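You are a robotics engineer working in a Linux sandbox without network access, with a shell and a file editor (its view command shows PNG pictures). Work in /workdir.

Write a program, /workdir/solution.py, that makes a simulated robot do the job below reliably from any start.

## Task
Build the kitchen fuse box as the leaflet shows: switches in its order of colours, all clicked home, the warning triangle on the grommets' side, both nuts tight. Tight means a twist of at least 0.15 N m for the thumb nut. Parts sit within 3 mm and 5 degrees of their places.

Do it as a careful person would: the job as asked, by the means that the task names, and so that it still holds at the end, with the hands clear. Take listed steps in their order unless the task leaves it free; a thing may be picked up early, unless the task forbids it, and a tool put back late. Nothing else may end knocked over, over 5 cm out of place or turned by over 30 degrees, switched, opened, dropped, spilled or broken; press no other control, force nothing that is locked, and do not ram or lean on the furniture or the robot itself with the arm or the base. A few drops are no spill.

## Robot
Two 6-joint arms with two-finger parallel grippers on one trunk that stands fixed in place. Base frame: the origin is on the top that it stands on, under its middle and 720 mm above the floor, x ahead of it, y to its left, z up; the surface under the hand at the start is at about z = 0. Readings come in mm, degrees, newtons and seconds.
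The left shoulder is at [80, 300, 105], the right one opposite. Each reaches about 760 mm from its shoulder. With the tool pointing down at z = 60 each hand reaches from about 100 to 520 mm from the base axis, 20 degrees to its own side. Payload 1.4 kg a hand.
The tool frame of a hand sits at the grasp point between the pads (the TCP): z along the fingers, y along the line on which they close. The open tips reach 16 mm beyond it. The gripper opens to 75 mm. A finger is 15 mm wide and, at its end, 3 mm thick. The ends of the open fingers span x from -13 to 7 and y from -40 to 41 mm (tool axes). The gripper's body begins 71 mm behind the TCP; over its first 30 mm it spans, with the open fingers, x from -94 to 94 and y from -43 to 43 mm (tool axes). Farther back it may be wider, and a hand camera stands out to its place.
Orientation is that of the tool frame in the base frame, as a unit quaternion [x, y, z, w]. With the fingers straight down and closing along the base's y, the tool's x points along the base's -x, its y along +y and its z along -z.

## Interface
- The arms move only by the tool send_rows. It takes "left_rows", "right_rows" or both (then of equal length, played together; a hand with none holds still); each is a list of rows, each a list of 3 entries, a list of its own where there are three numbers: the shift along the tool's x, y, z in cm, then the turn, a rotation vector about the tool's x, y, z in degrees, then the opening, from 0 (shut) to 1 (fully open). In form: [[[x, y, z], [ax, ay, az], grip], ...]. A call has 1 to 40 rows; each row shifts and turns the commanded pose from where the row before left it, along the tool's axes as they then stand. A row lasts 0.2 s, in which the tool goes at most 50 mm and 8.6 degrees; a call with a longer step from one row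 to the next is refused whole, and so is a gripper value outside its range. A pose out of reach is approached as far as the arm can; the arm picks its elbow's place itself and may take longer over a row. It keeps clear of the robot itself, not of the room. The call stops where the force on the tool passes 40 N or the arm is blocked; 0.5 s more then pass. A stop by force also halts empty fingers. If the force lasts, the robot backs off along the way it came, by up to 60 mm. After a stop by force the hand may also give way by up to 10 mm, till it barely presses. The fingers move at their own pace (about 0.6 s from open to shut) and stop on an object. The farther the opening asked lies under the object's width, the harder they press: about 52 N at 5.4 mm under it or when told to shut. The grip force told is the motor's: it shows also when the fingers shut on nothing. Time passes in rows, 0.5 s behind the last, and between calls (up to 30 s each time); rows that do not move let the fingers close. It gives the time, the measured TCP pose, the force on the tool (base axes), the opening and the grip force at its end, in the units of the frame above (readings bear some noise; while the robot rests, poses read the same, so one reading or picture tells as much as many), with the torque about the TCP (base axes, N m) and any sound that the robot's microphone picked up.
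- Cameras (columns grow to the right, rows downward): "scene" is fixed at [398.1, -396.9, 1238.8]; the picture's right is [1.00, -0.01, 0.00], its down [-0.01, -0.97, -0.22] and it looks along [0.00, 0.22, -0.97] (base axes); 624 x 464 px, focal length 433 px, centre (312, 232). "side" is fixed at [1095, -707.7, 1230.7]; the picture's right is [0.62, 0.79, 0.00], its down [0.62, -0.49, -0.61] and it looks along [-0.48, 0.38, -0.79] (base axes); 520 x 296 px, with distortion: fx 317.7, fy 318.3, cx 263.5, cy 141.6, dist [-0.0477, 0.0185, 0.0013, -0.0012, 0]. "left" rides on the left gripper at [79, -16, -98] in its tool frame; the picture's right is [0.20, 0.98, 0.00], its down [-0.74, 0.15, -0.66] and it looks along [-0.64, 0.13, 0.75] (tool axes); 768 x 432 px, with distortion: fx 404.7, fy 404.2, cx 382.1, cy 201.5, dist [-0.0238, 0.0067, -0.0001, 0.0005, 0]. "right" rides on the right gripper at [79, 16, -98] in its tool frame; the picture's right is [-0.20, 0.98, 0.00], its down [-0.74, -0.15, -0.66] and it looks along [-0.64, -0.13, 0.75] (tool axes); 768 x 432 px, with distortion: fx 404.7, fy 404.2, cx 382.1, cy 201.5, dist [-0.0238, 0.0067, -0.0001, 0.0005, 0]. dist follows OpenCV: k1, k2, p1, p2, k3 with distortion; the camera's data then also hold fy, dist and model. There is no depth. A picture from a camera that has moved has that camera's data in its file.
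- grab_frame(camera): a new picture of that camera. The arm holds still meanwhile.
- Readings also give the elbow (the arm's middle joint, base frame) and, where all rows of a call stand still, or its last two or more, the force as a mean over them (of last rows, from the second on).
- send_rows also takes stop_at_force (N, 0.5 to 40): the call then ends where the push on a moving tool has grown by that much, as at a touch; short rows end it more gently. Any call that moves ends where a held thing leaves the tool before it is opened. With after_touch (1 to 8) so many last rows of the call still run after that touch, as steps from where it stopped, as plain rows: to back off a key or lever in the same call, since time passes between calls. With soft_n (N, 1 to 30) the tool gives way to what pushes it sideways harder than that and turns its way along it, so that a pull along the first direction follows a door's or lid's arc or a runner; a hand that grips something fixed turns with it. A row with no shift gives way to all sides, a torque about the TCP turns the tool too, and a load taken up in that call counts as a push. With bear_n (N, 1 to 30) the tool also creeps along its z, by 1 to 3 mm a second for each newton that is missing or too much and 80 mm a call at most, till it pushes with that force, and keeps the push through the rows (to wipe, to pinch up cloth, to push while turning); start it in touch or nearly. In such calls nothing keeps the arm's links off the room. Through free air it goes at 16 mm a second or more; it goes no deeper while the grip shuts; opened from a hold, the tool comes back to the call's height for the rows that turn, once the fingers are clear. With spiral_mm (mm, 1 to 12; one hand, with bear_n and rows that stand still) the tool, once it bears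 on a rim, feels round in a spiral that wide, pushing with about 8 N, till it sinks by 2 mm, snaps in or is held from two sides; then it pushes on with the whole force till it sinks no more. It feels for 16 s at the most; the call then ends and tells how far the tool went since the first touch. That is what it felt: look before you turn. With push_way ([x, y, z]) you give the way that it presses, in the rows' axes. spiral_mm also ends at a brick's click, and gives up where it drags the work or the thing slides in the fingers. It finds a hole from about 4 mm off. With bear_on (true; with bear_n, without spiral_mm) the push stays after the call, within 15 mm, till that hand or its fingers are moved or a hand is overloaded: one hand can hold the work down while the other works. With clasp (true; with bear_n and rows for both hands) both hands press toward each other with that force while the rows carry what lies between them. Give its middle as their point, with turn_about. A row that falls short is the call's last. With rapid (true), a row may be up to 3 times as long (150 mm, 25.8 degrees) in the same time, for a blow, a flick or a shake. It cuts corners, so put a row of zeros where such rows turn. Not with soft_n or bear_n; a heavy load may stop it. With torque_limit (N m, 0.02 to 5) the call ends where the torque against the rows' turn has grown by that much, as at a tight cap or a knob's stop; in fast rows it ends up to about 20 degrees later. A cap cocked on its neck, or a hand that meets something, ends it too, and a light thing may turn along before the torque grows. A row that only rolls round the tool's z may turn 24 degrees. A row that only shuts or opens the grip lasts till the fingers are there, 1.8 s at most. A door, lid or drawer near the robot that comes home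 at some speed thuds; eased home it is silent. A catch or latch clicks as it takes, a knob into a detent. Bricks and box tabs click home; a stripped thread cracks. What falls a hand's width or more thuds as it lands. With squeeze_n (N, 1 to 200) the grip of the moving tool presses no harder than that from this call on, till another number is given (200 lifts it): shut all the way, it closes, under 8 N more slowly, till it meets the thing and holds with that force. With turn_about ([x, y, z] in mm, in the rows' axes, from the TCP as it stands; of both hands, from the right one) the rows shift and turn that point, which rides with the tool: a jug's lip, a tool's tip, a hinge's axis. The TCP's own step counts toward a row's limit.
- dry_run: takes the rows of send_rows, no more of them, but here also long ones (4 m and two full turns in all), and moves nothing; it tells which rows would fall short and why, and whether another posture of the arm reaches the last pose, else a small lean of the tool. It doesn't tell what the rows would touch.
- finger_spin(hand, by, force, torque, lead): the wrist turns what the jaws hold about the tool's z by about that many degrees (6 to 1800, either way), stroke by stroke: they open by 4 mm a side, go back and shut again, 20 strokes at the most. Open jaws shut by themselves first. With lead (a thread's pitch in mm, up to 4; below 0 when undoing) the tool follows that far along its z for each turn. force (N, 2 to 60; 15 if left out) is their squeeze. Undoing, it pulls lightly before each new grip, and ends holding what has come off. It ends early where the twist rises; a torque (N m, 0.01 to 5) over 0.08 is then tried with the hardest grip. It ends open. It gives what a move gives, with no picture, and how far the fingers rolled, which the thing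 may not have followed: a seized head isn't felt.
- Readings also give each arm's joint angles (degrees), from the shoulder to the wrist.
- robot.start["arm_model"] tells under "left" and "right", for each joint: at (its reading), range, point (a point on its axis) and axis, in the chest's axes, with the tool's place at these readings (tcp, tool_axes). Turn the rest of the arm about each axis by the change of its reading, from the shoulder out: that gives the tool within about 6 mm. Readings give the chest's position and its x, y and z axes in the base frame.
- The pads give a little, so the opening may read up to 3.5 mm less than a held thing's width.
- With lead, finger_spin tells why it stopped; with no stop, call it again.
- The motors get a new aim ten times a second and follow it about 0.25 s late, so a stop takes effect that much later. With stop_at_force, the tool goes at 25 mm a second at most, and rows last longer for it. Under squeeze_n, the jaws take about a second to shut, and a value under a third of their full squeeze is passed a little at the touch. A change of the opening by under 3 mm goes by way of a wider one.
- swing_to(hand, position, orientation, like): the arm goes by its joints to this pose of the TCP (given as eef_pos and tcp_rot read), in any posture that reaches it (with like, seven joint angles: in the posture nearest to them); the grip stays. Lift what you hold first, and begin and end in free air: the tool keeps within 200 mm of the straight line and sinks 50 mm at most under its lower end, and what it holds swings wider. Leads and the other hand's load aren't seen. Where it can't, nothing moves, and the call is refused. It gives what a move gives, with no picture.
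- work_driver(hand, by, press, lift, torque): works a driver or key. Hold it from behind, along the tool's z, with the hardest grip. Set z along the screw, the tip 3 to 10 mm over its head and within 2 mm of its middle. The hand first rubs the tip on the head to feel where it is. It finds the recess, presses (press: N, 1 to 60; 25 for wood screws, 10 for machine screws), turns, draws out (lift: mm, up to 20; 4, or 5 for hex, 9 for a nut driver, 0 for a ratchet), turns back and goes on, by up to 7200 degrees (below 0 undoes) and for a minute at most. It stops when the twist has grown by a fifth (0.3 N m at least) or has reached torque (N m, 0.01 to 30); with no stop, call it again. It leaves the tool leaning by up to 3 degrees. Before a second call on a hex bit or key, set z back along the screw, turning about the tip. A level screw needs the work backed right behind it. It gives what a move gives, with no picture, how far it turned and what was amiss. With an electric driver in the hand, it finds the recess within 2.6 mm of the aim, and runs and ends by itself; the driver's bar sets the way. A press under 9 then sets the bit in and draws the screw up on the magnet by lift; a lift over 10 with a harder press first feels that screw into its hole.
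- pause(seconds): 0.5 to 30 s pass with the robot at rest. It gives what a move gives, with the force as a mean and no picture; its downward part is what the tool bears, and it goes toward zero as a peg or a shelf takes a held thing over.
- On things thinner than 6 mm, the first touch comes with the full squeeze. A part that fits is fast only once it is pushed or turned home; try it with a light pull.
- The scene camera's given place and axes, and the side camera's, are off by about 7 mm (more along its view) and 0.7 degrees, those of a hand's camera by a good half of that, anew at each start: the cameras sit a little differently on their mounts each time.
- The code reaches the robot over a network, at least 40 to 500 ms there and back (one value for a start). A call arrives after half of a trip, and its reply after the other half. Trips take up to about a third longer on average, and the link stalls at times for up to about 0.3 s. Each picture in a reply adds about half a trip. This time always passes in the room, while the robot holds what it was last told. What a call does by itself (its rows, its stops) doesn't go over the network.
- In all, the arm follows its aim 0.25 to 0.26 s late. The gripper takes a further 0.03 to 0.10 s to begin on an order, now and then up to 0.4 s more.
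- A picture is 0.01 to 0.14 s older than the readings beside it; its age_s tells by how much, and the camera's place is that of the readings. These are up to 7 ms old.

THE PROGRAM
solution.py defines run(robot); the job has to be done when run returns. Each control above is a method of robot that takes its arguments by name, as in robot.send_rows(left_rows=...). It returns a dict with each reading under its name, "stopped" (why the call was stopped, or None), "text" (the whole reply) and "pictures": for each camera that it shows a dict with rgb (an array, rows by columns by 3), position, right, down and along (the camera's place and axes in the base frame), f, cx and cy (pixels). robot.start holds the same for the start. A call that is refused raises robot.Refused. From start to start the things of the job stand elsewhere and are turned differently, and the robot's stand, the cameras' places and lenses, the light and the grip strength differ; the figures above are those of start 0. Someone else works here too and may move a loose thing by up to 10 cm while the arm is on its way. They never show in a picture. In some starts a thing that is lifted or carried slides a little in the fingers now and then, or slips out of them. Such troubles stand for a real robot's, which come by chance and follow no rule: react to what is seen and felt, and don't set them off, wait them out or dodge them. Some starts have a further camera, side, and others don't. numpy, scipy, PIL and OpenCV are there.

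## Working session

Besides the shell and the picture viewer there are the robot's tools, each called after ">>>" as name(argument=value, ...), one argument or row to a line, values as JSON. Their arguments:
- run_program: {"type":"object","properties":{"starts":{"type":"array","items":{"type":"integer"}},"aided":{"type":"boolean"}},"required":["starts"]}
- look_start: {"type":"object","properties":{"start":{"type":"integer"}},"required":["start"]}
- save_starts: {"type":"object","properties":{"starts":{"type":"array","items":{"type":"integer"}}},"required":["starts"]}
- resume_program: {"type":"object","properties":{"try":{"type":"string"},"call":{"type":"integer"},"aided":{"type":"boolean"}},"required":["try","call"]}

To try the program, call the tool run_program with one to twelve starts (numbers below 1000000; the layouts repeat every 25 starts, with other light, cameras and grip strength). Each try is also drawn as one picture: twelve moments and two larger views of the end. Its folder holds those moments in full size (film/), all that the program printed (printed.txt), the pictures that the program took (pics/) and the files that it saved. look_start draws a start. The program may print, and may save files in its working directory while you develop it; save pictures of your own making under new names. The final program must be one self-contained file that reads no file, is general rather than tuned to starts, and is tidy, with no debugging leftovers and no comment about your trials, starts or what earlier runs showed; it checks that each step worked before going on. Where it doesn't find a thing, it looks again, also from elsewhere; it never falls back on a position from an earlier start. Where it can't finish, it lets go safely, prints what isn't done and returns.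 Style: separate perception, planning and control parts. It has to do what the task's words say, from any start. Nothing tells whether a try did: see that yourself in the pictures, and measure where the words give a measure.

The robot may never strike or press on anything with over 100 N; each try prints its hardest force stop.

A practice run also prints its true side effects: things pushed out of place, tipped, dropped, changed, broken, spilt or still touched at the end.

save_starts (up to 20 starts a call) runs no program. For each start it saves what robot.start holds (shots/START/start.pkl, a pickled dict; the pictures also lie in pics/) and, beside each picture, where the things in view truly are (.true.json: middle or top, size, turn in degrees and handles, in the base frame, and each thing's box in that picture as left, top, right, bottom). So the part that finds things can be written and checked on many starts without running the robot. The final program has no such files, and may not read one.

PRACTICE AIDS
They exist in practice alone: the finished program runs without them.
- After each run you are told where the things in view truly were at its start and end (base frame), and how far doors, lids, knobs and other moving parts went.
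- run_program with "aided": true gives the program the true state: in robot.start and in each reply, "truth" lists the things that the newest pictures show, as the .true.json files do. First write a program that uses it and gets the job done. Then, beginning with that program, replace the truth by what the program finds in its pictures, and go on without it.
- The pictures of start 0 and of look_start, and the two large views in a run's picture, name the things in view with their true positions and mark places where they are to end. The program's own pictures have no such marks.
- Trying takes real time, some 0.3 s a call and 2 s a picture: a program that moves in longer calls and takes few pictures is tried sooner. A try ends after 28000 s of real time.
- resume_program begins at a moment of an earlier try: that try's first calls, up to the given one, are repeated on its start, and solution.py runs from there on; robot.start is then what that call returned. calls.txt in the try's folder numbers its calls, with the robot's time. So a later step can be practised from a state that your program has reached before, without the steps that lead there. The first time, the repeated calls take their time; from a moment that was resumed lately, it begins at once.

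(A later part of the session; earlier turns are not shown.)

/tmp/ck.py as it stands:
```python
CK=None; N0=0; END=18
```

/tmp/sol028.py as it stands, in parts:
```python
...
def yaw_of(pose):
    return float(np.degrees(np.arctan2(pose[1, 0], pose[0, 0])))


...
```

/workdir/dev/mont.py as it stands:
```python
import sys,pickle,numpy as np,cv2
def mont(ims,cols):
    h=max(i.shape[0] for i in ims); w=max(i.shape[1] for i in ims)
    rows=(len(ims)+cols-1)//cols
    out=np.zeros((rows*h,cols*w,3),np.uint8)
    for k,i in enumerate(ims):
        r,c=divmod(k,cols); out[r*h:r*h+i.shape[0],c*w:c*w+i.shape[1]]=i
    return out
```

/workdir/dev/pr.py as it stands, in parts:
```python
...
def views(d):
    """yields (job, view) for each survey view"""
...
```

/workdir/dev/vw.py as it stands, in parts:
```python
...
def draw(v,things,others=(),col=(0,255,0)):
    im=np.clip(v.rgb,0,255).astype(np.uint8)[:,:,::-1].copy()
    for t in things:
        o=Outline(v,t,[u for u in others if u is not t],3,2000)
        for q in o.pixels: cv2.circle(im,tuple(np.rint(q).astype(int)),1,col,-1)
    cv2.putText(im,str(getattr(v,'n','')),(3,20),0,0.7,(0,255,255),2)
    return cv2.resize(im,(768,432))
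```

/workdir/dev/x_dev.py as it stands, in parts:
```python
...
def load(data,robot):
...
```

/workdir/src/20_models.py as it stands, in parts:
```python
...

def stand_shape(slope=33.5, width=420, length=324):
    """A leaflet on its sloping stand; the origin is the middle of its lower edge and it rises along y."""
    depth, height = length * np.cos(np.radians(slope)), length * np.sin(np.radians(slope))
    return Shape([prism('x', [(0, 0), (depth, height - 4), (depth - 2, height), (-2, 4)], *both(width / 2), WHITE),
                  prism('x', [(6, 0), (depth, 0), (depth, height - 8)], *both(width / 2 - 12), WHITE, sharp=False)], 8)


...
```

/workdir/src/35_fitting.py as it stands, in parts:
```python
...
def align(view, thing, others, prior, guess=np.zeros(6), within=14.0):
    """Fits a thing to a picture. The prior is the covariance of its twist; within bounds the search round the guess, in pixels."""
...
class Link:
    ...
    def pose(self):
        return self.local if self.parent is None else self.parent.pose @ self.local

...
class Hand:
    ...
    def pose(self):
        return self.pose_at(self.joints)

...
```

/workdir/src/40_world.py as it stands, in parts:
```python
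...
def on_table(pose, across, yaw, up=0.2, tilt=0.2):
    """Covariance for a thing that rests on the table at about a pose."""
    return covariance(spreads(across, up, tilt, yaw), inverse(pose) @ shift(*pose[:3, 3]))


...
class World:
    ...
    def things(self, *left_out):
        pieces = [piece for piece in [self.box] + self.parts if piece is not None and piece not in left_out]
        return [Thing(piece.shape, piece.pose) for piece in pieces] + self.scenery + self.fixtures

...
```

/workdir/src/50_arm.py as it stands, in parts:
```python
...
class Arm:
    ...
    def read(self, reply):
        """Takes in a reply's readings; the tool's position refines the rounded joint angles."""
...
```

```bash
cd /workdir; cat dev/x_dev.py dev/mk.sh dev/build.sh dev/t.sh dev/ck.py dev/vw.py dev/pr.py dev/core.py; ls runs/030_start15 | head -40; head -c 1500 runs/030_start15/calls.txt
```

```text
# ---------------- development wrapper (not part of the final program) ----------------
import pickle, time, io, base64, zlib, traceback, sys
np.set_printoptions(precision=2,suppress=True,linewidth=200)
def fmt(t): return np.round(np.array(t)*[1,1,1,57.3,57.3,57.3],2)
CAP=5400
class Abort(Exception): pass
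class Rec:
    def __init__(s,r): s.r=r; s.start=r.start; s.Refused=r.Refused; s.log=[('start',{},r.start,None)]; s.n=0; s.t=0; s.truth=r.start.get('truth'); s.wall=0; s.seen=list(s.truth or [])
    def __getattr__(s,n):
        f=getattr(s.r,n)
        def call(**k):
            t0=time.time()
            if t0-D['t0']>CAP: raise Abort()
            try: o=f(**k)
            except s.Refused as e: s.n+=1; s.log.append((n,k,'refused',s.n)); print('REFUSED',n,e); raise
            s.wall+=time.time()-t0; s.n+=1; s.t=o.get('t',s.t)
            s.log.append((n,k,{a:b for a,b in o.items() if a!='pictures'},s.n))
            if n=='grab_frame':
                s.truth=o.get('truth')
                for t in s.truth or []: s.seen=[u for u in s.seen if not(u['name']==t['name'] and (t['name'] not in('thumb nut','cable grommet') or np.linalg.norm(np.subtract(u['centre'],t['centre']))<15))]+[t]
            extra=[l for l in o['text'].split('\n') if not l.startswith(('t:','left_','right_','chest','truth'))]
            if n not in('send_rows','grab_frame','swing_to') or o.get('stopped') or o.get('heard') or 'out of reach' in o['text']: print(f'    [{s.n}] {n}',{a:b for a,b in k.items() if 'rows' not in a},o.get('stopped'),o.get('heard'),[e[:300] for e in extra[:4]])
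            return o
        return call
    def save(s): pickle.dump(s.log,open('log.pkl','wb'))
G=globals(); D={}
def named(job):
    t={'robot':job.world.robot}
    for k,v in G.items():
        if isinstance(v,type) and v.__module__==Job.__module__: t['c'+k]=v
    for k in [s.kind for s in job.seats]+[s.kind.holder for s in job.seats if s.kind.holder]: t['k'+k.name]=k; t['s'+k.name]=k.shape
    return t
def dump(job,name):
    ids={id(v):k for k,v in named(job).items()}
    class P(pickle.Pickler):
        def persistent_id(s,o): return ids.get(id(o))
        def reducer_override(s,o):
            if isinstance(o,(Shape,View)): return (object.__new__,(type(o),),{k:v for k,v in o.__dict__.items() if k not in('edges','skin','_planes','rgb','bareness')})
            if type(o).__module__==Job.__module__: return (object.__new__,(type(o),),o.__dict__)
            return NotImplemented
    b=io.BytesIO(); P(b).dump(job); open(name,'wb').write(zlib.compress(b.getvalue()))
def load(data,robot):
    class J: pass
    j=J(); j.seats=leaflet_seats(); j.world=J(); j.world.robot=robot; t=named(j)
    class U(pickle.Unpickler):
        def persistent_load(s,k): return t[k]
    job=U(io.BytesIO(zlib.decompress(data))).load()
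    job.__dict__.setdefault('not_found',[]); job.failed=[]
    for s,f in zip(job.seats,j.seats): s.__dict__.update({k:v for k,v in f.__dict__.items() if k not in('part','home')}); s.__dict__.setdefault('home',s.part is not None)
    return job
def wrap(cls,name,before=None,after=None):
    f=getattr(cls,name)
    def g(s,*a,**k):
        if before: before(s,*a,**k)
        r=f(s,*a,**k)
        if after: after(s,r,*a,**k)
        return r
    setattr(cls,name,g)
def nm(p): return p.kind.name if p.kind else 'box' if p is D['job'].world.box else 'scenery'
def match(kind,name): return kind.name==name or (kind.name.endswith('breaker') and name.startswith(kind.name.split()[0]) and name.endswith('breaker'))
def vs_truth(p):
    ts=[t for t in D['r'].seen if p.kind and match(p.kind,t['name'])]
    if not ts: return ''
    t=min(ts,key=lambda t:np.linalg.norm(p.middle-t['centre'])); return f"est-true {(p.middle-t['centre']).round(1)} yaw {(yaw_of(p.pose)-t['yaw']+90)%180-90:.1f} tilt {t['tilt']}"
def tag(): return f"[{D['r'].n} t={D['r'].t:.0f}]"
def state(w):
    tg=D.get('target'); rp=w.arm.reply
    off=fmt(to_twist(inverse(w.world.box.pose@shift(*tg[:3,3]))@w.load.pose@inverse(shift(*-tg[:3,3])@tg))) if w.load and tg is not None else ''
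    return f"{tag()} off {off} F {rp[w.hand.side+'_contact_force']} w {w.hand.opening} {w.arm.heard}"
def wk(arm): return D['job'].workers[arm.hand]
def install():
    def refined(s,r,v,p,*a,**k):
        if r.size and not(r.good and (D.get('quiet') or (p.parent is None and p is not D.get('part')))): print(f'    {tag()} fit',nm(p),r,fmt(r.twist),'' if r.good else 'BAD',vs_truth(p))
    wrap(World,'refine',after=refined)
    wrap(World,'add',after=lambda s,p,*a: print(f'    {tag()} ADD',nm(p),p.middle.round(),p.pose[2,:3].round(),f'{p.score:.2f}',vs_truth(p)))
    wrap(World,'forget',lambda s,p: print(f'    {tag()} FORGET',nm(p),p.middle.round(),f'{p.score:.2f}'))
    wrap(Job,'survey',lambda s,k,n: print(f'  {tag()} survey',n,[k.name for k in s.world.missing(k)][:5]),lambda s,r,k,n: print(f'  {tag()} surveyed, missing',[k.name for k in s.world.missing(s.world.kinds)],f"wall {time.time()-D['t0']:.0f} robot {D['r'].wall:.0f}"))
    wrap(Ground,'next_target',after=lambda s,r,*a: print(f'    {tag()} target',r.mean(0).round()))
    wrap(Worker,'calibrate',after=lambda s,r: print(f'  {tag()} calibrated',s.hand.offset.value,s.world.box.pose[:3,3],f'{yaw_of(s.world.box.pose):.1f}'))
    wrap(Worker,'take',lambda s,p,g,*a: (D.update(target=None,part=p),print(f'  {tag()} take {nm(p)} {p.middle.round()} {s.hand.side} slant {g.slant:.0f} width {g.width} at {g.pose[:3,3]}')),lambda s,r,p,g,*a: print(f'  {tag()} width {s.hand.opening}'))
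    wrap(Worker,'insert',lambda s,seat,t: (D.update(target=t),print(f'  {tag()} insert')),lambda s,r,seat,t: print(f'  {tag()} SEATED',seat.kind.name,seat.home,fmt(seat.miss(seat.part.local))))
    wrap(Worker,'set_down',lambda s,pl: (D.update(target=None),print(f'  {tag()} set down at',pl[:3,3],pl[2,:3])))
    wrap(Worker,'drag',lambda s,pl: print(f'  {tag()} drag to',pl[:3,3],yaw_of(pl)))
    wrap(Worker,'inspect',after=lambda s,r,seat: print(f'  {tag()} MISS',seat.kind.name,seat.home,r,fmt(seat.miss(seat.part.local))))
    wrap(Worker,'press',lambda s,seat,a: print(f'  {tag()} press',s.hand.side))
    wrap(Worker,'tighten',lambda s,seat,g: print(f'  {tag()} tighten',s.hand.side,f'{g.slant:.0f}'))
    wrap(Arm,'settle',after=lambda s,r,*a: print(f'    settled {r:.2f}',state(wk(s))))
    wrap(Arm,'push',after=lambda s,r,p,f,*a: print(f'    push {f}',state(wk(s))))
    wrap(Arm,'sweep',after=lambda s,r,p,*a: print(f'    sweep {len(p)} twist {r:.2f} M',s.reply[s.side+'_moment'],'j6 %.0f'%s.hand.joints[5],s.reply[s.side+'_grasp_force'],state(wk(s))))
    wrap(Job,'fill',lambda s,seat,*a: (dump(s,f"ck_{s.seats.index(seat)}_{D['r'].n+D.get('n0',0)}.bin"),print(f"{tag()} === seat {s.seats.index(seat)} {seat.kind.name} wall {time.time()-D['t0']:.0f} robot {D['r'].wall:.0f}")))
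def begin(robot,ck=None,n0=0):
    r=Rec(robot); D.update(r=r,t0=time.time(),n0=n0); install()
    D['job']=job=load(base64.b64decode(ck),r) if ck else Job(r)
    return job,r
def report(job):
    for p in job.world.parts: print('  PART',nm(p),p.middle.round(),f'{p.score:.2f}',p.proven,vs_truth(p))
    print('  stands',[t.pose[:2,3].round() for t in job.world.scenery],'fences',len(job.world.fences))
def run(robot):
    out=sys.stdout; sys.stdout=open('trace.txt','w',buffering=1)
    job,r=begin(robot,CK,N0)
    try:
        try:
            if not CK: D['quiet']=1; job.prepare(); D['quiet']=0; report(job)
            for seat in job.seats[:END]:
                if seat not in job.done: job.fill(seat)
            dump(job,f"ck_{END}_{r.n+N0}.bin")
        except Trouble as trouble: print(f'Stopped, as {trouble}.')
        if END>=18: job.finish()
    except Abort: print('ABORTED by the cap')
    except Exception: traceback.print_exc(file=sys.stdout)
    finally: print(tag(),f"wall {time.time()-D['t0']:.0f} robot {D['r'].wall:.0f}"); r.save(); sys.stdout=out; L=open('trace.txt').read().split('\n'); print(f"done {len(job.done)} retries {sum(l.startswith('Trying') for l in L)}",*[l[:160] for l in L[-3:]],sep='|')
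#!/bin/bash
# mk.sh END [checkpoint.bin]
cd /workdir
if [ -n "$2" ]; then N0=$(basename $2 .bin | awk -F_ '{print $NF}'); echo "CK='$(base64 -w0 $2)'; N0=$N0; END=$1" > /tmp/ck.py; echo "resume at call $N0"; else echo "CK=None; N0=0; END=$1" > /tmp/ck.py; fi
dev/build.sh dev/x_dev.py /tmp/ck.py
#!/bin/bash
# build.sh [extra files...] : concatenates the modules (and experiment files) into solution.py
cd /workdir; cat src/[0-9]*.py "$@" > solution.py; python3 -c "import ast;ast.parse(open('solution.py').read())" && wc -l solution.py
#!/bin/bash
# t.sh RUN FROM TO [width]
sed -n "/$2/,/$3/p" /workdir/runs/$1/trace.txt | sed 's/  */ /g; s/edges //; s/colours //; s/est-true/ET/; s/ tilt 0$//; s/\[ /[/g; s/(right hand): the torque.*//; s/send_rows {} //; s/\[0. 0. 1.\]/up/; s/ t=[0-9]*//' | cut -c1-${4:-150}
exec(open('/workdir/dev/env.py').read())
exec(open('/workdir/dev/x_dev.py').read())
import types
def loadck(f):
    class U(pickle.Unpickler): pass
    return load(open(f,'rb').read(),None)
"""views of a run from a checkpoint on, with the checkpoint's world (no updates)"""
exec(open('/workdir/dev/pr.py').read().split("def views")[0])
def ckviews(run,seat,first=None,last=10**9):
    d='/workdir/runs/'+run; r=Log(d); ck=glob.glob(f'{d}/ck_{seat}_*.bin')[0]; job=load(open(ck,'rb').read(),r); n0=int(ck[:-4].split('_')[-1])
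    D.update(r=r,job=job,t0=time.time(),quiet=1); w=job.world
    for i,(m,a,o,_) in enumerate(r.log):
        r.n=i
        if i<=(n0 if first is None else first-4) or o=='refused': continue
        if i>last: return
        if m!='grab_frame':
            side=a.get('hand') or ('left' if 'left_rows' in a else 'right'); job.workers[w.hands[side=='right']].arm.read(o); continue
        if first and i<first: continue
        for t in o.get('truth') or []: r.seen=[u for u in r.seen if not(u['name']==t['name'] and (t['name'] not in('thumb nut','cable grommet') or np.linalg.norm(np.subtract(u['centre'],t['centre']))<15))]+[t]
        c=a['camera']
        v=w.view(c) if c=='scene' else job.workers[w.hands[c=='right']].look()
        v.n=i; v.file=r.pics[i]; v.hand=c!='scene'
        yield job,v
def draw(v,things,others=(),col=(0,255,0)):
    im=np.clip(v.rgb,0,255).astype(np.uint8)[:,:,::-1].copy()
    for t in things:
        o=Outline(v,t,[u for u in others if u is not t],3,2000)
        for q in o.pixels: cv2.circle(im,tuple(np.rint(q).astype(int)),1,col,-1)
    cv2.putText(im,str(getattr(v,'n','')),(3,20),0,0.7,(0,255,255),2)
    return cv2.resize(im,(768,432))
"""pr.py RUN.. : perception-only replay of a survey run"""
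exec(open('/workdir/dev/ck.py').read())
class Log:
    Refused=Exception
    def __init__(s,d):
        s.log=pickle.load(open(d+'/log.pkl','rb')); s.start=s.log[0][2]; s.n=0; s.t=0; s.wall=0; s.seen=list(s.start.get('truth') or [])
        pics=sorted((f for f in glob.glob(d+'/pics/*.png') if not f.split('/')[-1].startswith('000')),key=lambda f:int(f.split('/')[-1].split('_')[0]))
        s.pics=dict(zip([i for i,l in enumerate(s.log) if l[0]=='grab_frame'],pics))
        for l in s.log[1:]:
            for t in (l[2].get('truth') or []) if l[0]=='grab_frame' else []:
                if not any(u['name']==t['name'] and (t['name'] not in('thumb nut','cable grommet') or np.linalg.norm(np.subtract(u['centre'],t['centre']))<15) for u in s.seen): s.seen.append(t)
    def swing_to(s,**k): return s.start
    def grab_frame(s,camera):
        assert camera in s.pics[s.n]
        return {'pictures':{camera:dict(s.start['pictures'][camera],rgb=cv2.imread(s.pics[s.n])[:,:,::-1])}}
def views(d):
    """yields (job, view) for each survey view"""
    r=Log(d); job=Job(r); D.update(r=r,job=job,t0=time.time(),quiet=1); w=job.world; scenes=0
    for i,(m,a,o,_) in enumerate(r.log):
        r.n=i
        if i==0 or o=='refused': continue
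        if m!='grab_frame':
            side=a.get('hand') or ('left' if 'left_rows' in a else 'right'); job.workers[w.hands[side=='right']].arm.read(o); continue
        c=a['camera']
        if c=='scene':
            scenes+=1; v=w.view(c)
            if scenes==1:
                p=find_box(v,v.arms+w.fixtures); w.box=Piece(w.belief,base_shape(),p,on_table(p,30,5)); w.refine(v,w.box)
            elif scenes==2: w.refine(v,w.box); w.scenery=find_stands(v,w.box.pose,v.arms+w.things())
            if scenes>1: yield job,v
            continue
        v=w.look(w.hands[c=='right'])
        if scenes<2:
            g=find_box(v,w.screens(w.box),w.box.pose)
            if g is not None: w.refine(v,w.box,g)
        else:
            w.refine(v,w.box); v.file=r.pics[i]; yield job,v
if __name__=='__main__':
    install()
    for d in sys.argv[1:]:
        k=0; W=[]
        for job,v in views(d):
            if hasattr(v,'file'):
                t0=time.time(); k+=1; Review(job.world,v,W); print(k,v.file[-14:],f'{time.time()-t0:.1f}s')
                if not job.world.unsure(job.kinds): break
            W.append(v)
        report(job); print('missing',[k.name for k in job.world.missing(job.world.kinds)])
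import sys,pickle,json,time,glob,os
sys.path.insert(0,'/workdir/dev')
for _f in ['00_head','10_geometry']: exec(compile(open(f'/workdir/src/{_f}.py').read(),_f,'exec'))
exec(open('/workdir/dev/pmodels.py').read())
exec(compile(open('/workdir/src/30_views.py').read(),'30_views','exec'))
from mont import mont
np.set_printoptions(precision=2,suppress=True,linewidth=200)
def toview(f):
    c=f['true']
    return View(dict(position=c.c,right=c.R[0],down=c.R[1],along=c.R[2],f=c.K[0,0],fy=c.K[1,1],cx=c.K[0,2],cy=c.K[1,2],dist=c.d,rgb=f['rgb']))
def overlay(view,thing,others,n=400,pad=10,flip=True,o=None):
    o=o or Outline(view,thing,others,3)
    if not len(o): return np.zeros((n,n,3),np.uint8)
    lo,hi=o.pixels.min(0)-pad,o.pixels.max(0)+pad; s=n/(hi-lo).max(); c=(lo+hi)/2
    s=-s if flip else s
    M=np.array([[s,0,n/2-s*c[0]],[0,s,n/2-s*c[1]]])
    im=np.clip(cv2.warpAffine(view.rgb,M,(n,n),flags=cv2.INTER_CUBIC),0,255).astype(np.uint8)[:,:,::-1].copy()
    w,t=o.match(np.zeros(len(o)),1.2)
    for q,nn,tt,ww in zip((o.pixels-c)*s+n/2,o.normals,t/o.weight,o.weight):
        d=np.array([nn[1],-nn[0]])*1.5
        cv2.line(im,tuple(((q-d)*16).astype(int)),tuple(((q+d)*16).astype(int)),(0,255,0) if tt>0.4 else (255,0,255),1,cv2.LINE_AA,4)
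    return im
calls.txt
ck_0_113.bin
ck_1_168.bin
ck_2_212.bin
ck_3_237.bin
ck_4_262.bin
ck_5_312.bin
ck_6_380.bin
ck_7_461.bin
film
film.png
log.pkl
pics
printed.txt
solution.py
trace.txt
1 2.7 s swing_to
2 3.9 s swing_to
3 8.5 s send_rows
4 9.7 s swing_to
5 14.2 s send_rows
6 15.4 s swing_to
7 15.8 s grab_frame
8 19.9 s send_rows
9 26.8 s send_rows
10 28.1 s swing_to
11 28.6 s grab_frame
12 34.5 s send_rows
13 35.6 s swing_to
14 36.3 s grab_frame
15 41.8 s send_rows
16 43.0 s swing_to
17 43.5 s grab_frame
18 51.8 s send_rows
19 53.0 s swing_to
20 54.8 s send_rows
21 61.8 s send_rows
22 63.0 s swing_to
23 63.5 s grab_frame
24 71.0 s send_rows
25 72.2 s swing_to
26 72.7 s grab_frame
27 80.8 s send_rows
28 82.0 s swing_to
29 82.7 s grab_frame
30 89.6 s send_rows
31 90.8 s swing_to
32 91.4 s grab_frame
33 92.8 s grab_frame
34 100.2 s send_rows
35 101.5 s swing_to
36 102.1 s grab_frame
37 136.9 s send_rows
38 138.2 s swing_to
39 138.7 s grab_frame
40 164.3 s send_rows
41 165.6 s swing_to
42 166.0 s grab_frame
43 180.3 s send_rows
44 181.5 s swing_to
45 182.0 s grab_frame
46 192.6 s send_rows
47 193.8 s swing_to
48 194.3 s grab_frame
49 205.6 s send_rows
50 206.8 s swing_to
51 207.4 s grab_frame
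52 217.5 s send_rows
53 218.8 s swing_to
54 219.3 s grab_frame
55 231.1 s send_rows
56 232.4 s swing_to
57 232.9 s grab_frame
58 243.2 s send_rows
59 244.5 s swing_to
60 245.0 s grab_frame
61 256.2 s send_rows
62 257.5 s swing_to
63 265.5 s send_rows
64 266.7 s swing_to
65 267.1 s grab_frame
66 277.8 s send_rows
67 279.0 s swing_to
68 279.5 s grab_frame
69 298.2 s send_rows
70 299.5 s swing_to
71 300.0 s grab_frame
72 311.4 s send_rows
73 312.6 s swing_to
74 313.1 s grab_fr
```

```bash
cd /workdir; export OMP_NUM_THREADS=1 OPENBLAS_NUM_THREADS=1; cat dev/env.py; cat > /tmp/a.py <<'E'
import pickle,glob
for d in sorted(glob.glob('/workdir/runs/030_*'))[:12]:
    log=pickle.load(open(d+'/log.pkl','rb'))
    seen={}
    for l in log:
        if l[2]=='refused': continue
        for t in l[2].get('truth') or []:
            seen.setdefault(t['name'],t)
    print(d[-8:],[(k,v.get('centre'),v.get('size'),v.get('yaw'),v.get('tilt')) for k,v in seen.items() if 'leaf' in k or 'stand' in k or 'base' in k and 'surge' not in k])
print(list(seen))
E
python /tmp/a.py
```

```text
import sys,pickle,json,time,glob,os
sys.path.insert(0,'/workdir/dev')
for _f in sorted(glob.glob('/workdir/src/[0-9]*.py')): exec(compile(open(_f).read(),_f,'exec'))
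from mont import mont
np.set_printoptions(precision=2,suppress=True,linewidth=200)
_s=open('/workdir/dev/core.py').read(); exec(_s[_s.index('def toview'):])
def start(s): return pickle.load(open(f'/workdir/shots/{s}/start.pkl','rb'))
def truth(s): return json.load(open(f'/workdir/shots/{s}/pics/000_scene.true.json'))['things']
_start13 []
_start14 []
_start15 []
_start16 []
_start17 []
_start18 []
_start21 []
_start22 []
_start23 []
_start24 []
0_start7 []
0_start9 []
['busbar comb', 'cable grommet', 'fuse box cover', 'red main switch', 'surge protector base', 'black leakage switch', 'purple hob breaker', 'blue oven breaker', 'yellow socket breaker', 'orange fridge breaker', 'green light breaker', 'surge cartridge', 'blue neutral bar', 'green earth bar', 'clear window']
```

```bash
cd /workdir; export OMP_NUM_THREADS=1 OPENBLAS_NUM_THREADS=1
sed -i 's/def stand_shape(slope=33.5, width=420, length=324):/def stand_shape(slope=35, width=420, length=297):/' src/20_models.py
cat > dev/s1.py <<'E'
exec(open('/workdir/dev/vw.py').read())
ims=[]
for d in sys.argv[2:]:
    job,v=next(views('/workdir/runs/'+d)); w=job.world
    out=[]
    for t in w.scenery:
        f=align(v,t,v.arms+[u for u in w.things() if u is not t],on_table(t.pose,2,1))
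        out.append(f"{(t.pose[:2,3]-w.box.pose[:2,3]).round()} {yaw_of(t.pose):.0f} {f}")
    print(d,w.box.pose[:2,3].round(),out,flush=True)
    v.n=d[-7:]; ims.append(cv2.resize(draw(v,w.scenery,v.arms),(480,356)))
cv2.imwrite(f'/workdir/view/{sys.argv[1]}.png',mont(ims,4))
E
python dev/s1.py a $(cd runs; ls -d 030_*) > /tmp/a.txt 2>&1 &
python dev/s1.py b $(cd runs; ls -d 029_*) > /tmp/b.txt 2>&1; wait; cat /tmp/a.txt /tmp/b.txt
```

```text
Traceback (most recent call last):
  File "/workdir/dev/s1.py", line 4, in <module>
    job,v=next(views('/workdir/runs/'+d)); w=job.world
               ^^^^^
NameError: name 'views' is not defined. Did you mean: 'View'?
Traceback (most recent call last):
  File "/workdir/dev/s1.py", line 4, in <module>
    job,v=next(views('/workdir/runs/'+d)); w=job.world
               ^^^^^
NameError: name 'views' is not defined. Did you mean: 'View'?
```

```bash
cd /workdir; export OMP_NUM_THREADS=1 OPENBLAS_NUM_THREADS=1
sed -i '1a exec("def views"+open("/workdir/dev/pr.py").read().split("def views")[1].split("if __name__")[0])' dev/s1.py
python dev/s1.py a $(cd runs; ls -d 030_*) > /tmp/a.txt 2>&1 &
python dev/s1.py b $(cd runs; ls -d 029_*) > /tmp/b.txt 2>&1; wait; cat /tmp/a.txt /tmp/b.txt
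```

```text
030_start13 [ 325. -183.] ['[136.  54.] -86 edges 0.75 of 231, colours 0.97']
030_start14 [322. 216.] ['[127.  26.] -86 edges 0.87 of 232, colours 0.97']
030_start15 [ 327. -182.] ['[142.  78.] -96 edges 0.81 of 269, colours 0.93']
030_start16 [327. 222.] ['[147.  66.] -92 edges 0.76 of 232, colours 0.94']
030_start17 [331.  18.] ['[147.  43.] -93 edges 0.89 of 269, colours 0.96']
030_start18 [322. 124.] ['[159.  88.] -92 edges 0.80 of 232, colours 0.97']
030_start21 [326. 117.] ['[126.  39.] -86 edges 0.83 of 269, colours 0.94']
030_start22 [ 330. -182.] ['[134.  85.] -84 edges 0.65 of 230, colours 0.97']
030_start23 [ 327. -184.] ['[121.  83.] -82 edges 0.90 of 232, colours 0.97']
030_start24 [274. -81.] ['[122.  70.] -83 edges 0.83 of 269, colours 0.96']
030_start7 [ 327. -180.] ['[133.  56.] -90 edges 0.83 of 232, colours 0.95']
030_start9 [ 330. -182.] ['[162.  67.] -91 edges 0.70 of 230, colours 0.95']
029_start0 [ 327. -182.] ['[136.  50.] -89 edges 0.74 of 269, colours 0.96']
029_start10 [ 328. -183.] ['[139.  76.] -89 edges 0.56 of 230, colours 0.96']
029_start11 [327. 123.] ['[120.  45.] -92 edges 0.83 of 232, colours 0.93']
029_start12 [330.  18.] ['[136.  60.] -93 edges 0.92 of 231, colours 0.92']
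029_start19 [328. 220.] ['[162.  73.] -89 edges 0.78 of 270, colours 0.93']
029_start2 [ 326. -181.] ['[155.  61.] -90 edges 0.67 of 178, colours 0.93', '[ 20. 781.] -92 edges 0.72 of 161, colours 0.85']
029_start20 [278. 164.] ['[135.  81.] -92 edges 0.60 of 230, colours 0.94']
029_start3 [328. 211.] ['[152.  60.] -90 edges 0.79 of 232, colours 0.97']
029_start4 [327. -82.] ['[141.  41.] -84 edges 0.79 of 232, colours 0.97', '[ 12. 763.] -91 edges 0.76 of 250, colours 0.89']
029_start5 [ 282. -183.] ['[162.  64.] -90 edges 0.64 of 269, colours 0.96']
029_start6 [ 327. -131.] ['[151.  27.] -91 edges 0.63 of 269, colours 0.95', '[ 47. 774.] -90 edges 0.62 of 193, colours 0.89']
029_start8 [326. 222.] ['[118.  32.] -86 edges 0.75 of 184, colours 0.95']
```

View /workdir/view/a.png

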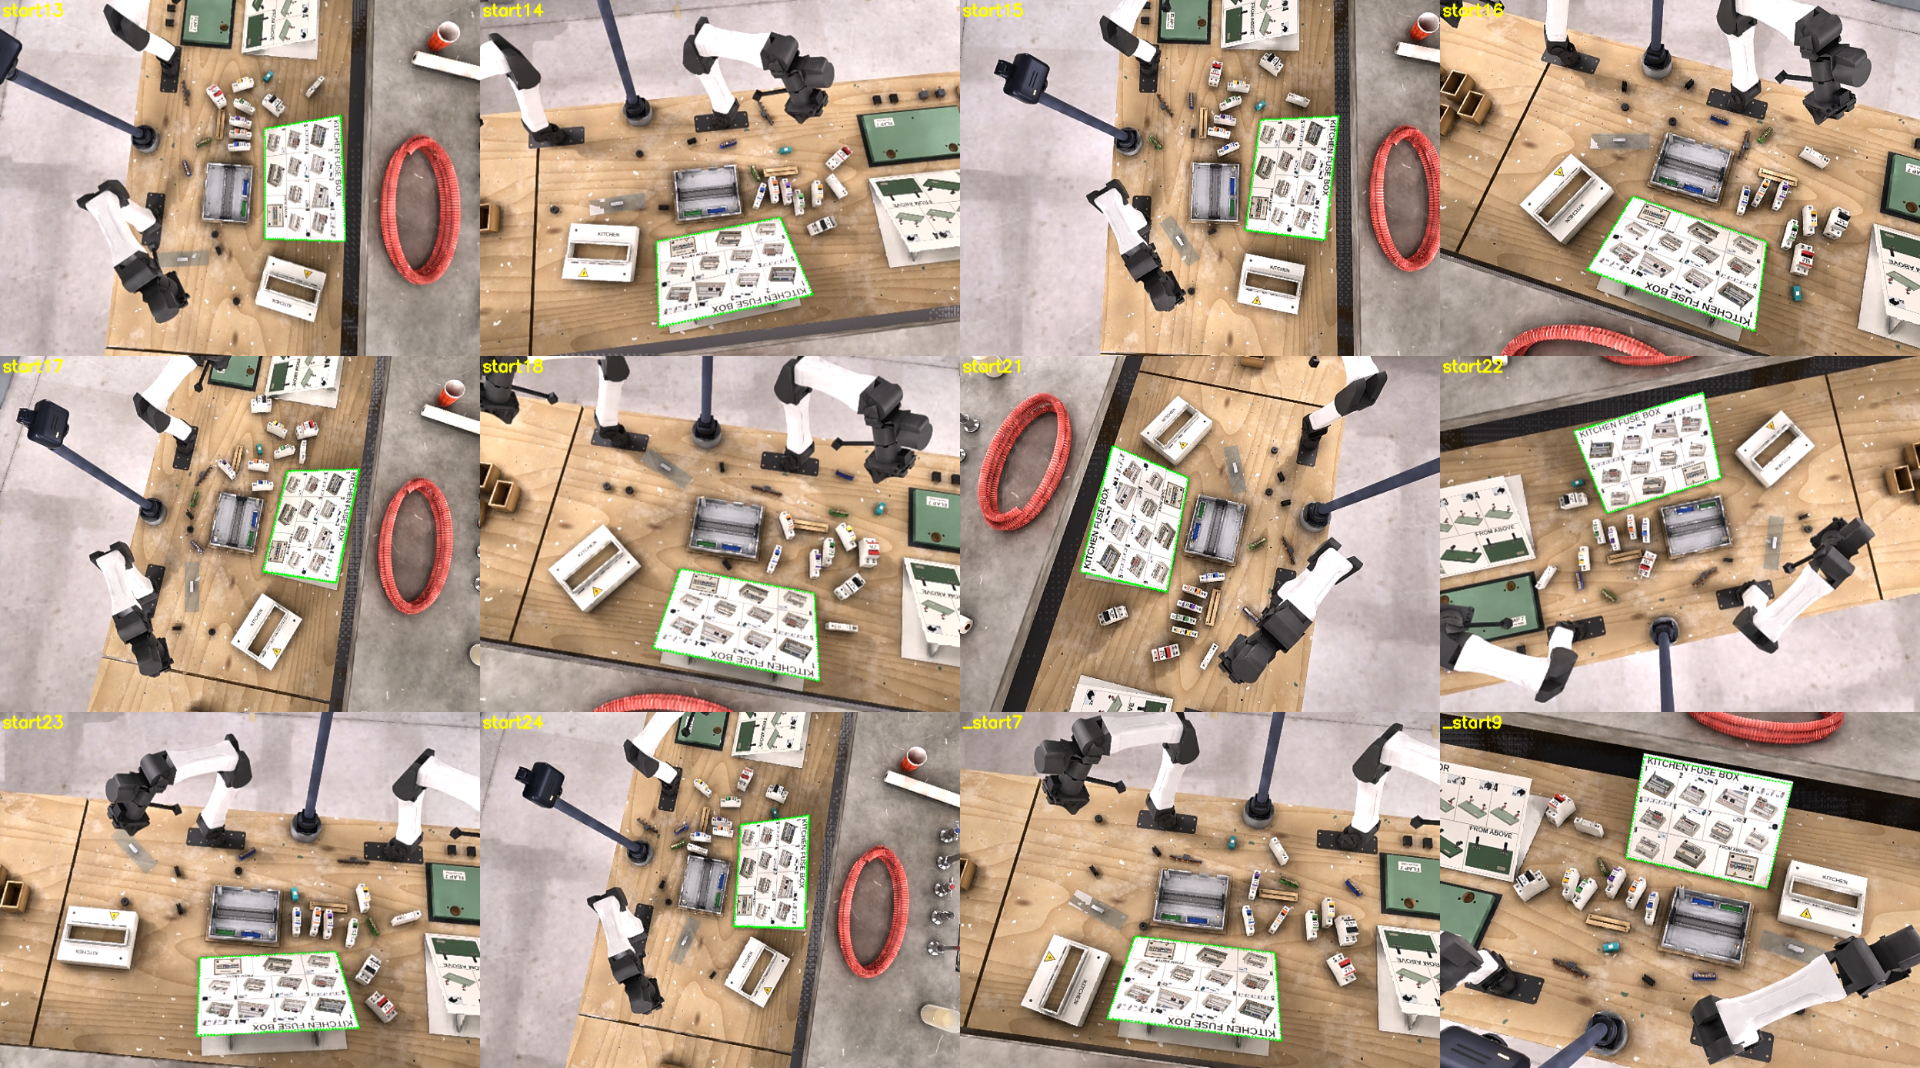

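View /workdir/view/b.png

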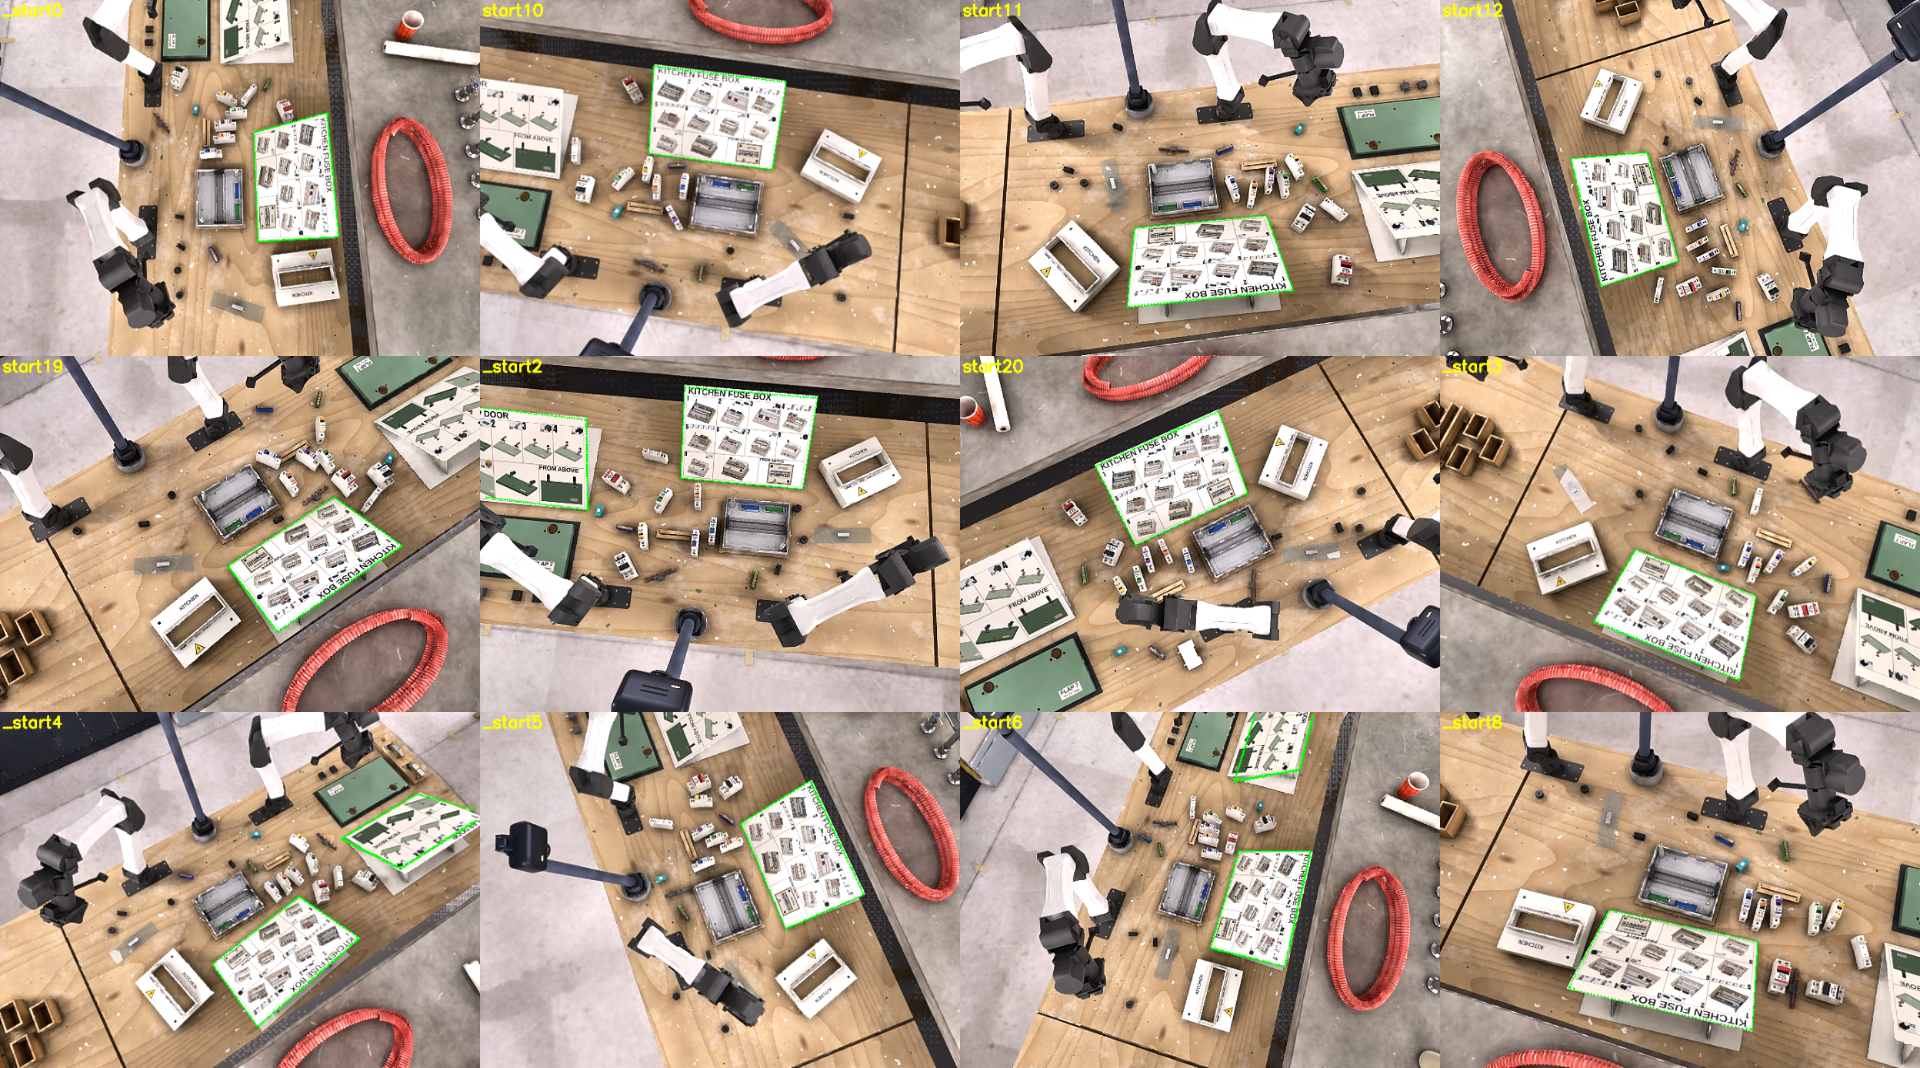

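```bash
cd /workdir; export OMP_NUM_THREADS=1 OPENBLAS_NUM_THREADS=1; dev/t.sh 030_start15 '=== seat 7' 'Stopped' 170 | head -70; cat dev/pic.py; python - <<'E'
import pickle
log=pickle.load(open('/workdir/runs/030_start15/log.pkl','rb'))
print([ (i,l[1]['camera']) for i,l in enumerate(log) if l[0]=='grab_frame' and i>460][:40])
E
```

```text
[461] === seat 7 purple breaker wall 2819 robot 1195
 [461] take purple breaker [352. 91. 40.] right slant 22 width 45 at [6.81 -0. 78.66]
 [465] fit purple breaker 0.64 of 281, 0.93 [-0.06 -0.09 0.09 -0.11 -0. -0.09] ET [-7.2 -0.4 -0.8] yaw -0.2
 [468] fit purple breaker 0.80 of 196, 0.96 [-0.57 -0.37 0.69 0.06 -0.11 0.32] ET [-7.5 0.2 -0.7] yaw 0.1
 settled 0.59 [469] off F [0.2, -0.8, -0.7] w 57.8 snap
 settled 1.24 [474] off F [0.4, 0.3, 0.1] w 57.8 snap
 [475] width 44.2
 [475] insert
 [477] stopped in row 10 (right hand): the held thing left the tool; the commanded pose is now the measured one None ["right joints allow a turn about the tool's z of: [1
Trying again, as stopped in row 10 (right hand): the held thing left the tool; the commanded pose is now the measured one.
 [479] FORGET purple breaker [362. 69. 161.] 1.41
 [479] survey 20 ['purple breaker']
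 [480] target [372. 10. 15.]
 [483] fit blue breaker 0.03 of 296, 0.26 [0.76 1.08 0.02 -0.01 0.01 2.8 ] BAD ET [-50.8 10.7 22.2] yaw 80.2 tilt 90
 [483] fit orange breaker 0.11 of 145, 0.52 [-6.94 5.51 0.4 0.02 0.06 2.55] BAD ET [3.8 43.1 31.3] yaw -78.1 tilt 90
 [483] target [330. 71. 15.]
 [486] fit orange breaker 0.13 of 295, 0.52 [-4.85 -7.2 -0.3 0.04 -0.12 7.52] BAD ET [3.8 43.3 31.3] yaw -78.1 tilt 90
 [486] fit blue breaker 0.10 of 182, 0.48 [0.84 7.82 0.22 0.08 0.09 0.02] BAD ET [-50.8 10.7 22.1] yaw 80.3 tilt 90
 [486] target [286. 49. 15.]
 [489] fit orange breaker 0.15 of 120, 0.76 [-9.39 -14.72 0.26 0.13 -0.13 -3.73] BAD ET [3.8 43.3 31.3] yaw -78.1 tilt 90
 [489] fit blue breaker 0.13 of 317, 0.61 [3.69 8.25 0.09 -0.03 -0.02 -11.83] BAD ET [-50.8 10.7 22.1] yaw 80.3 tilt 90
 [489] target [151. 6. 15.]
 [492] fit orange breaker 0.14 of 185, 0.62 [-16.18 -12.21 0.38 -0. -0.06 -6.57] BAD ET [3.8 43.2 31.2] yaw -78.1 tilt 90
 [492] target [608. -399. 15.]
 [495] target [336. 17. 15.]
 [498] fit blue breaker 0.05 of 300, 0.35 [-6.69 7.25 -0.13 -0.12 -0.07 2.51] BAD ET [-50.8 10.7 22.1] yaw 80.2 tilt 90
 [498] fit orange breaker 0.09 of 184, 0.44 [0.47 3.41 -0.47 -0.05 -0.07 -6.77] BAD ET [3.8 43.2 31.2] yaw -78.1 tilt 90
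 [498] FORGET blue breaker [367. -19. 40.] 0.71
 [498] FORGET orange breaker [331. 41. 40.] 0.65
 [498] target [76. 73. 15.]
 [501] target [-17. -130. 15.]
 [504] target [95. -517. 15.]
 [507] target [251. -597. 15.]
 [510] target [376. -582. 15.]
 [513] target [539. -737. 15.]
 [516] target [668. -758. 15.]
 [519] target [645. -460. 15.]
 [522] target [-16. 353. 15.]
 [528] target [436. 255. 15.]
 [531] target [590. 219. 15.]
 [534] ADD purple breaker [345. 57. 9.] [-1. 0. 0.] 0.91 ET [-7. -0.9 -10.3] yaw 0.2 tilt 73
 [534] target [613. 140. 15.]
 [537] target [333. 62. 15.]
 [540] target [333. 63. 15.]
 [543] surveyed, missing ['blue breaker', 'orange breaker'] wall 3181 robot 1408
 [543] take purple breaker [339. 52. 9.] left slant 90 width 45 at [-11.5 0. 63. ]
 [546] fit purple breaker 0.22 of 196, 0.92 [-0.86 6.83 -1.45 -0.67 -0.27 0.12] BAD ET [-13.5 -6.1 -9.9] yaw -4.1 tilt 73
 [546] FORGET purple breaker [339. 52. 9.] 0.71
Trying again, as the purple breaker is not seen where it was.
 [546] survey 20 ['purple breaker']
 [547] target [360. 19. 15.]
 [550] target [396. 76. 15.]
 [553] target [623. -400. 15.]
 [558] target [138. -544. 15.]
 [561] target [63. -558. 15.]
 [564] target [-20. -223. 15.]
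 [567] target [189. -134. 15.]
 [570] target [382. -551. 15.]
 [573] target [559. -744. 15.]
 [577] target [653. -473. 15.]
 [581] target [29. -762. 15.]
 [584] target [317. -750. 15.]
 [587] target [144. 240. 15.]
 [592] target [350. 69. 15.]
 [595] target [305. -7. 15.]
 [598] target [11. 376. 15.]
 [601] target [226. 432. 15.]
 [604] target [436. 415. 15.]
 [607] target [604. 402. 15.]
 [610] target [606. 223. 15.]
"""pic.py RUN CALL.. : montage of the pictures taken at these calls -> view/a.png"""
import sys,pickle,glob,cv2,numpy as np
d='/workdir/runs/'+sys.argv[1]; L=pickle.load(open(d+'/log.pkl','rb'))
pics=sorted((f for f in glob.glob(d+'/pics/*.png') if not f.split('/')[-1].startswith('000')),key=lambda f:int(f.split('/')[-1].split('_')[0]))
P=dict(zip([l[3] for l in L if l[0]=='grab_frame'],pics))
ims=[]
for a in sys.argv[2:]:
    n=min(P,key=lambda k:abs(k-int(a))); im=cv2.imread(P[n]); im=cv2.resize(im,(768,432)) if im.shape[:2]!=(432,768) else im
    cv2.putText(im,str(n),(3,20),0,0.7,(0,255,255),2); ims.append(im)
while len(ims)%2 and len(ims)>1: ims.append(ims[0]*0)
cv2.imwrite('/workdir/view/a.png',ims[0] if len(ims)==1 else np.vstack([np.hstack(ims[i:i+2]) for i in range(0,len(ims),2)]))
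[(461, 'right'), (465, 'right'), (468, 'right'), (480, 'scene'), (483, 'right'), (486, 'right'), (489, 'right'), (492, 'right'), (495, 'right'), (498, 'right'), (501, 'right'), (504, 'right'), (507, 'right'), (510, 'right'), (513, 'right'), (516, 'right'), (519, 'right'), (522, 'right'), (528, 'left'), (531, 'left'), (534, 'left'), (537, 'left'), (540, 'left'), (543, 'left'), (546, 'left'), (547, 'scene'), (550, 'left'), (553, 'left'), (558, 'right'), (561, 'right'), (564, 'right'), (567, 'right'), (570, 'right'), (573, 'right'), (577, 'right'), (581, 'right'), (584, 'right'), (587, 'right'), (592, 'left'), (595, 'left')]
```

```bash
cd /workdir; python dev/pic.py 030_start15 483 486 498 534 540 546
```

```text
(no output)
```

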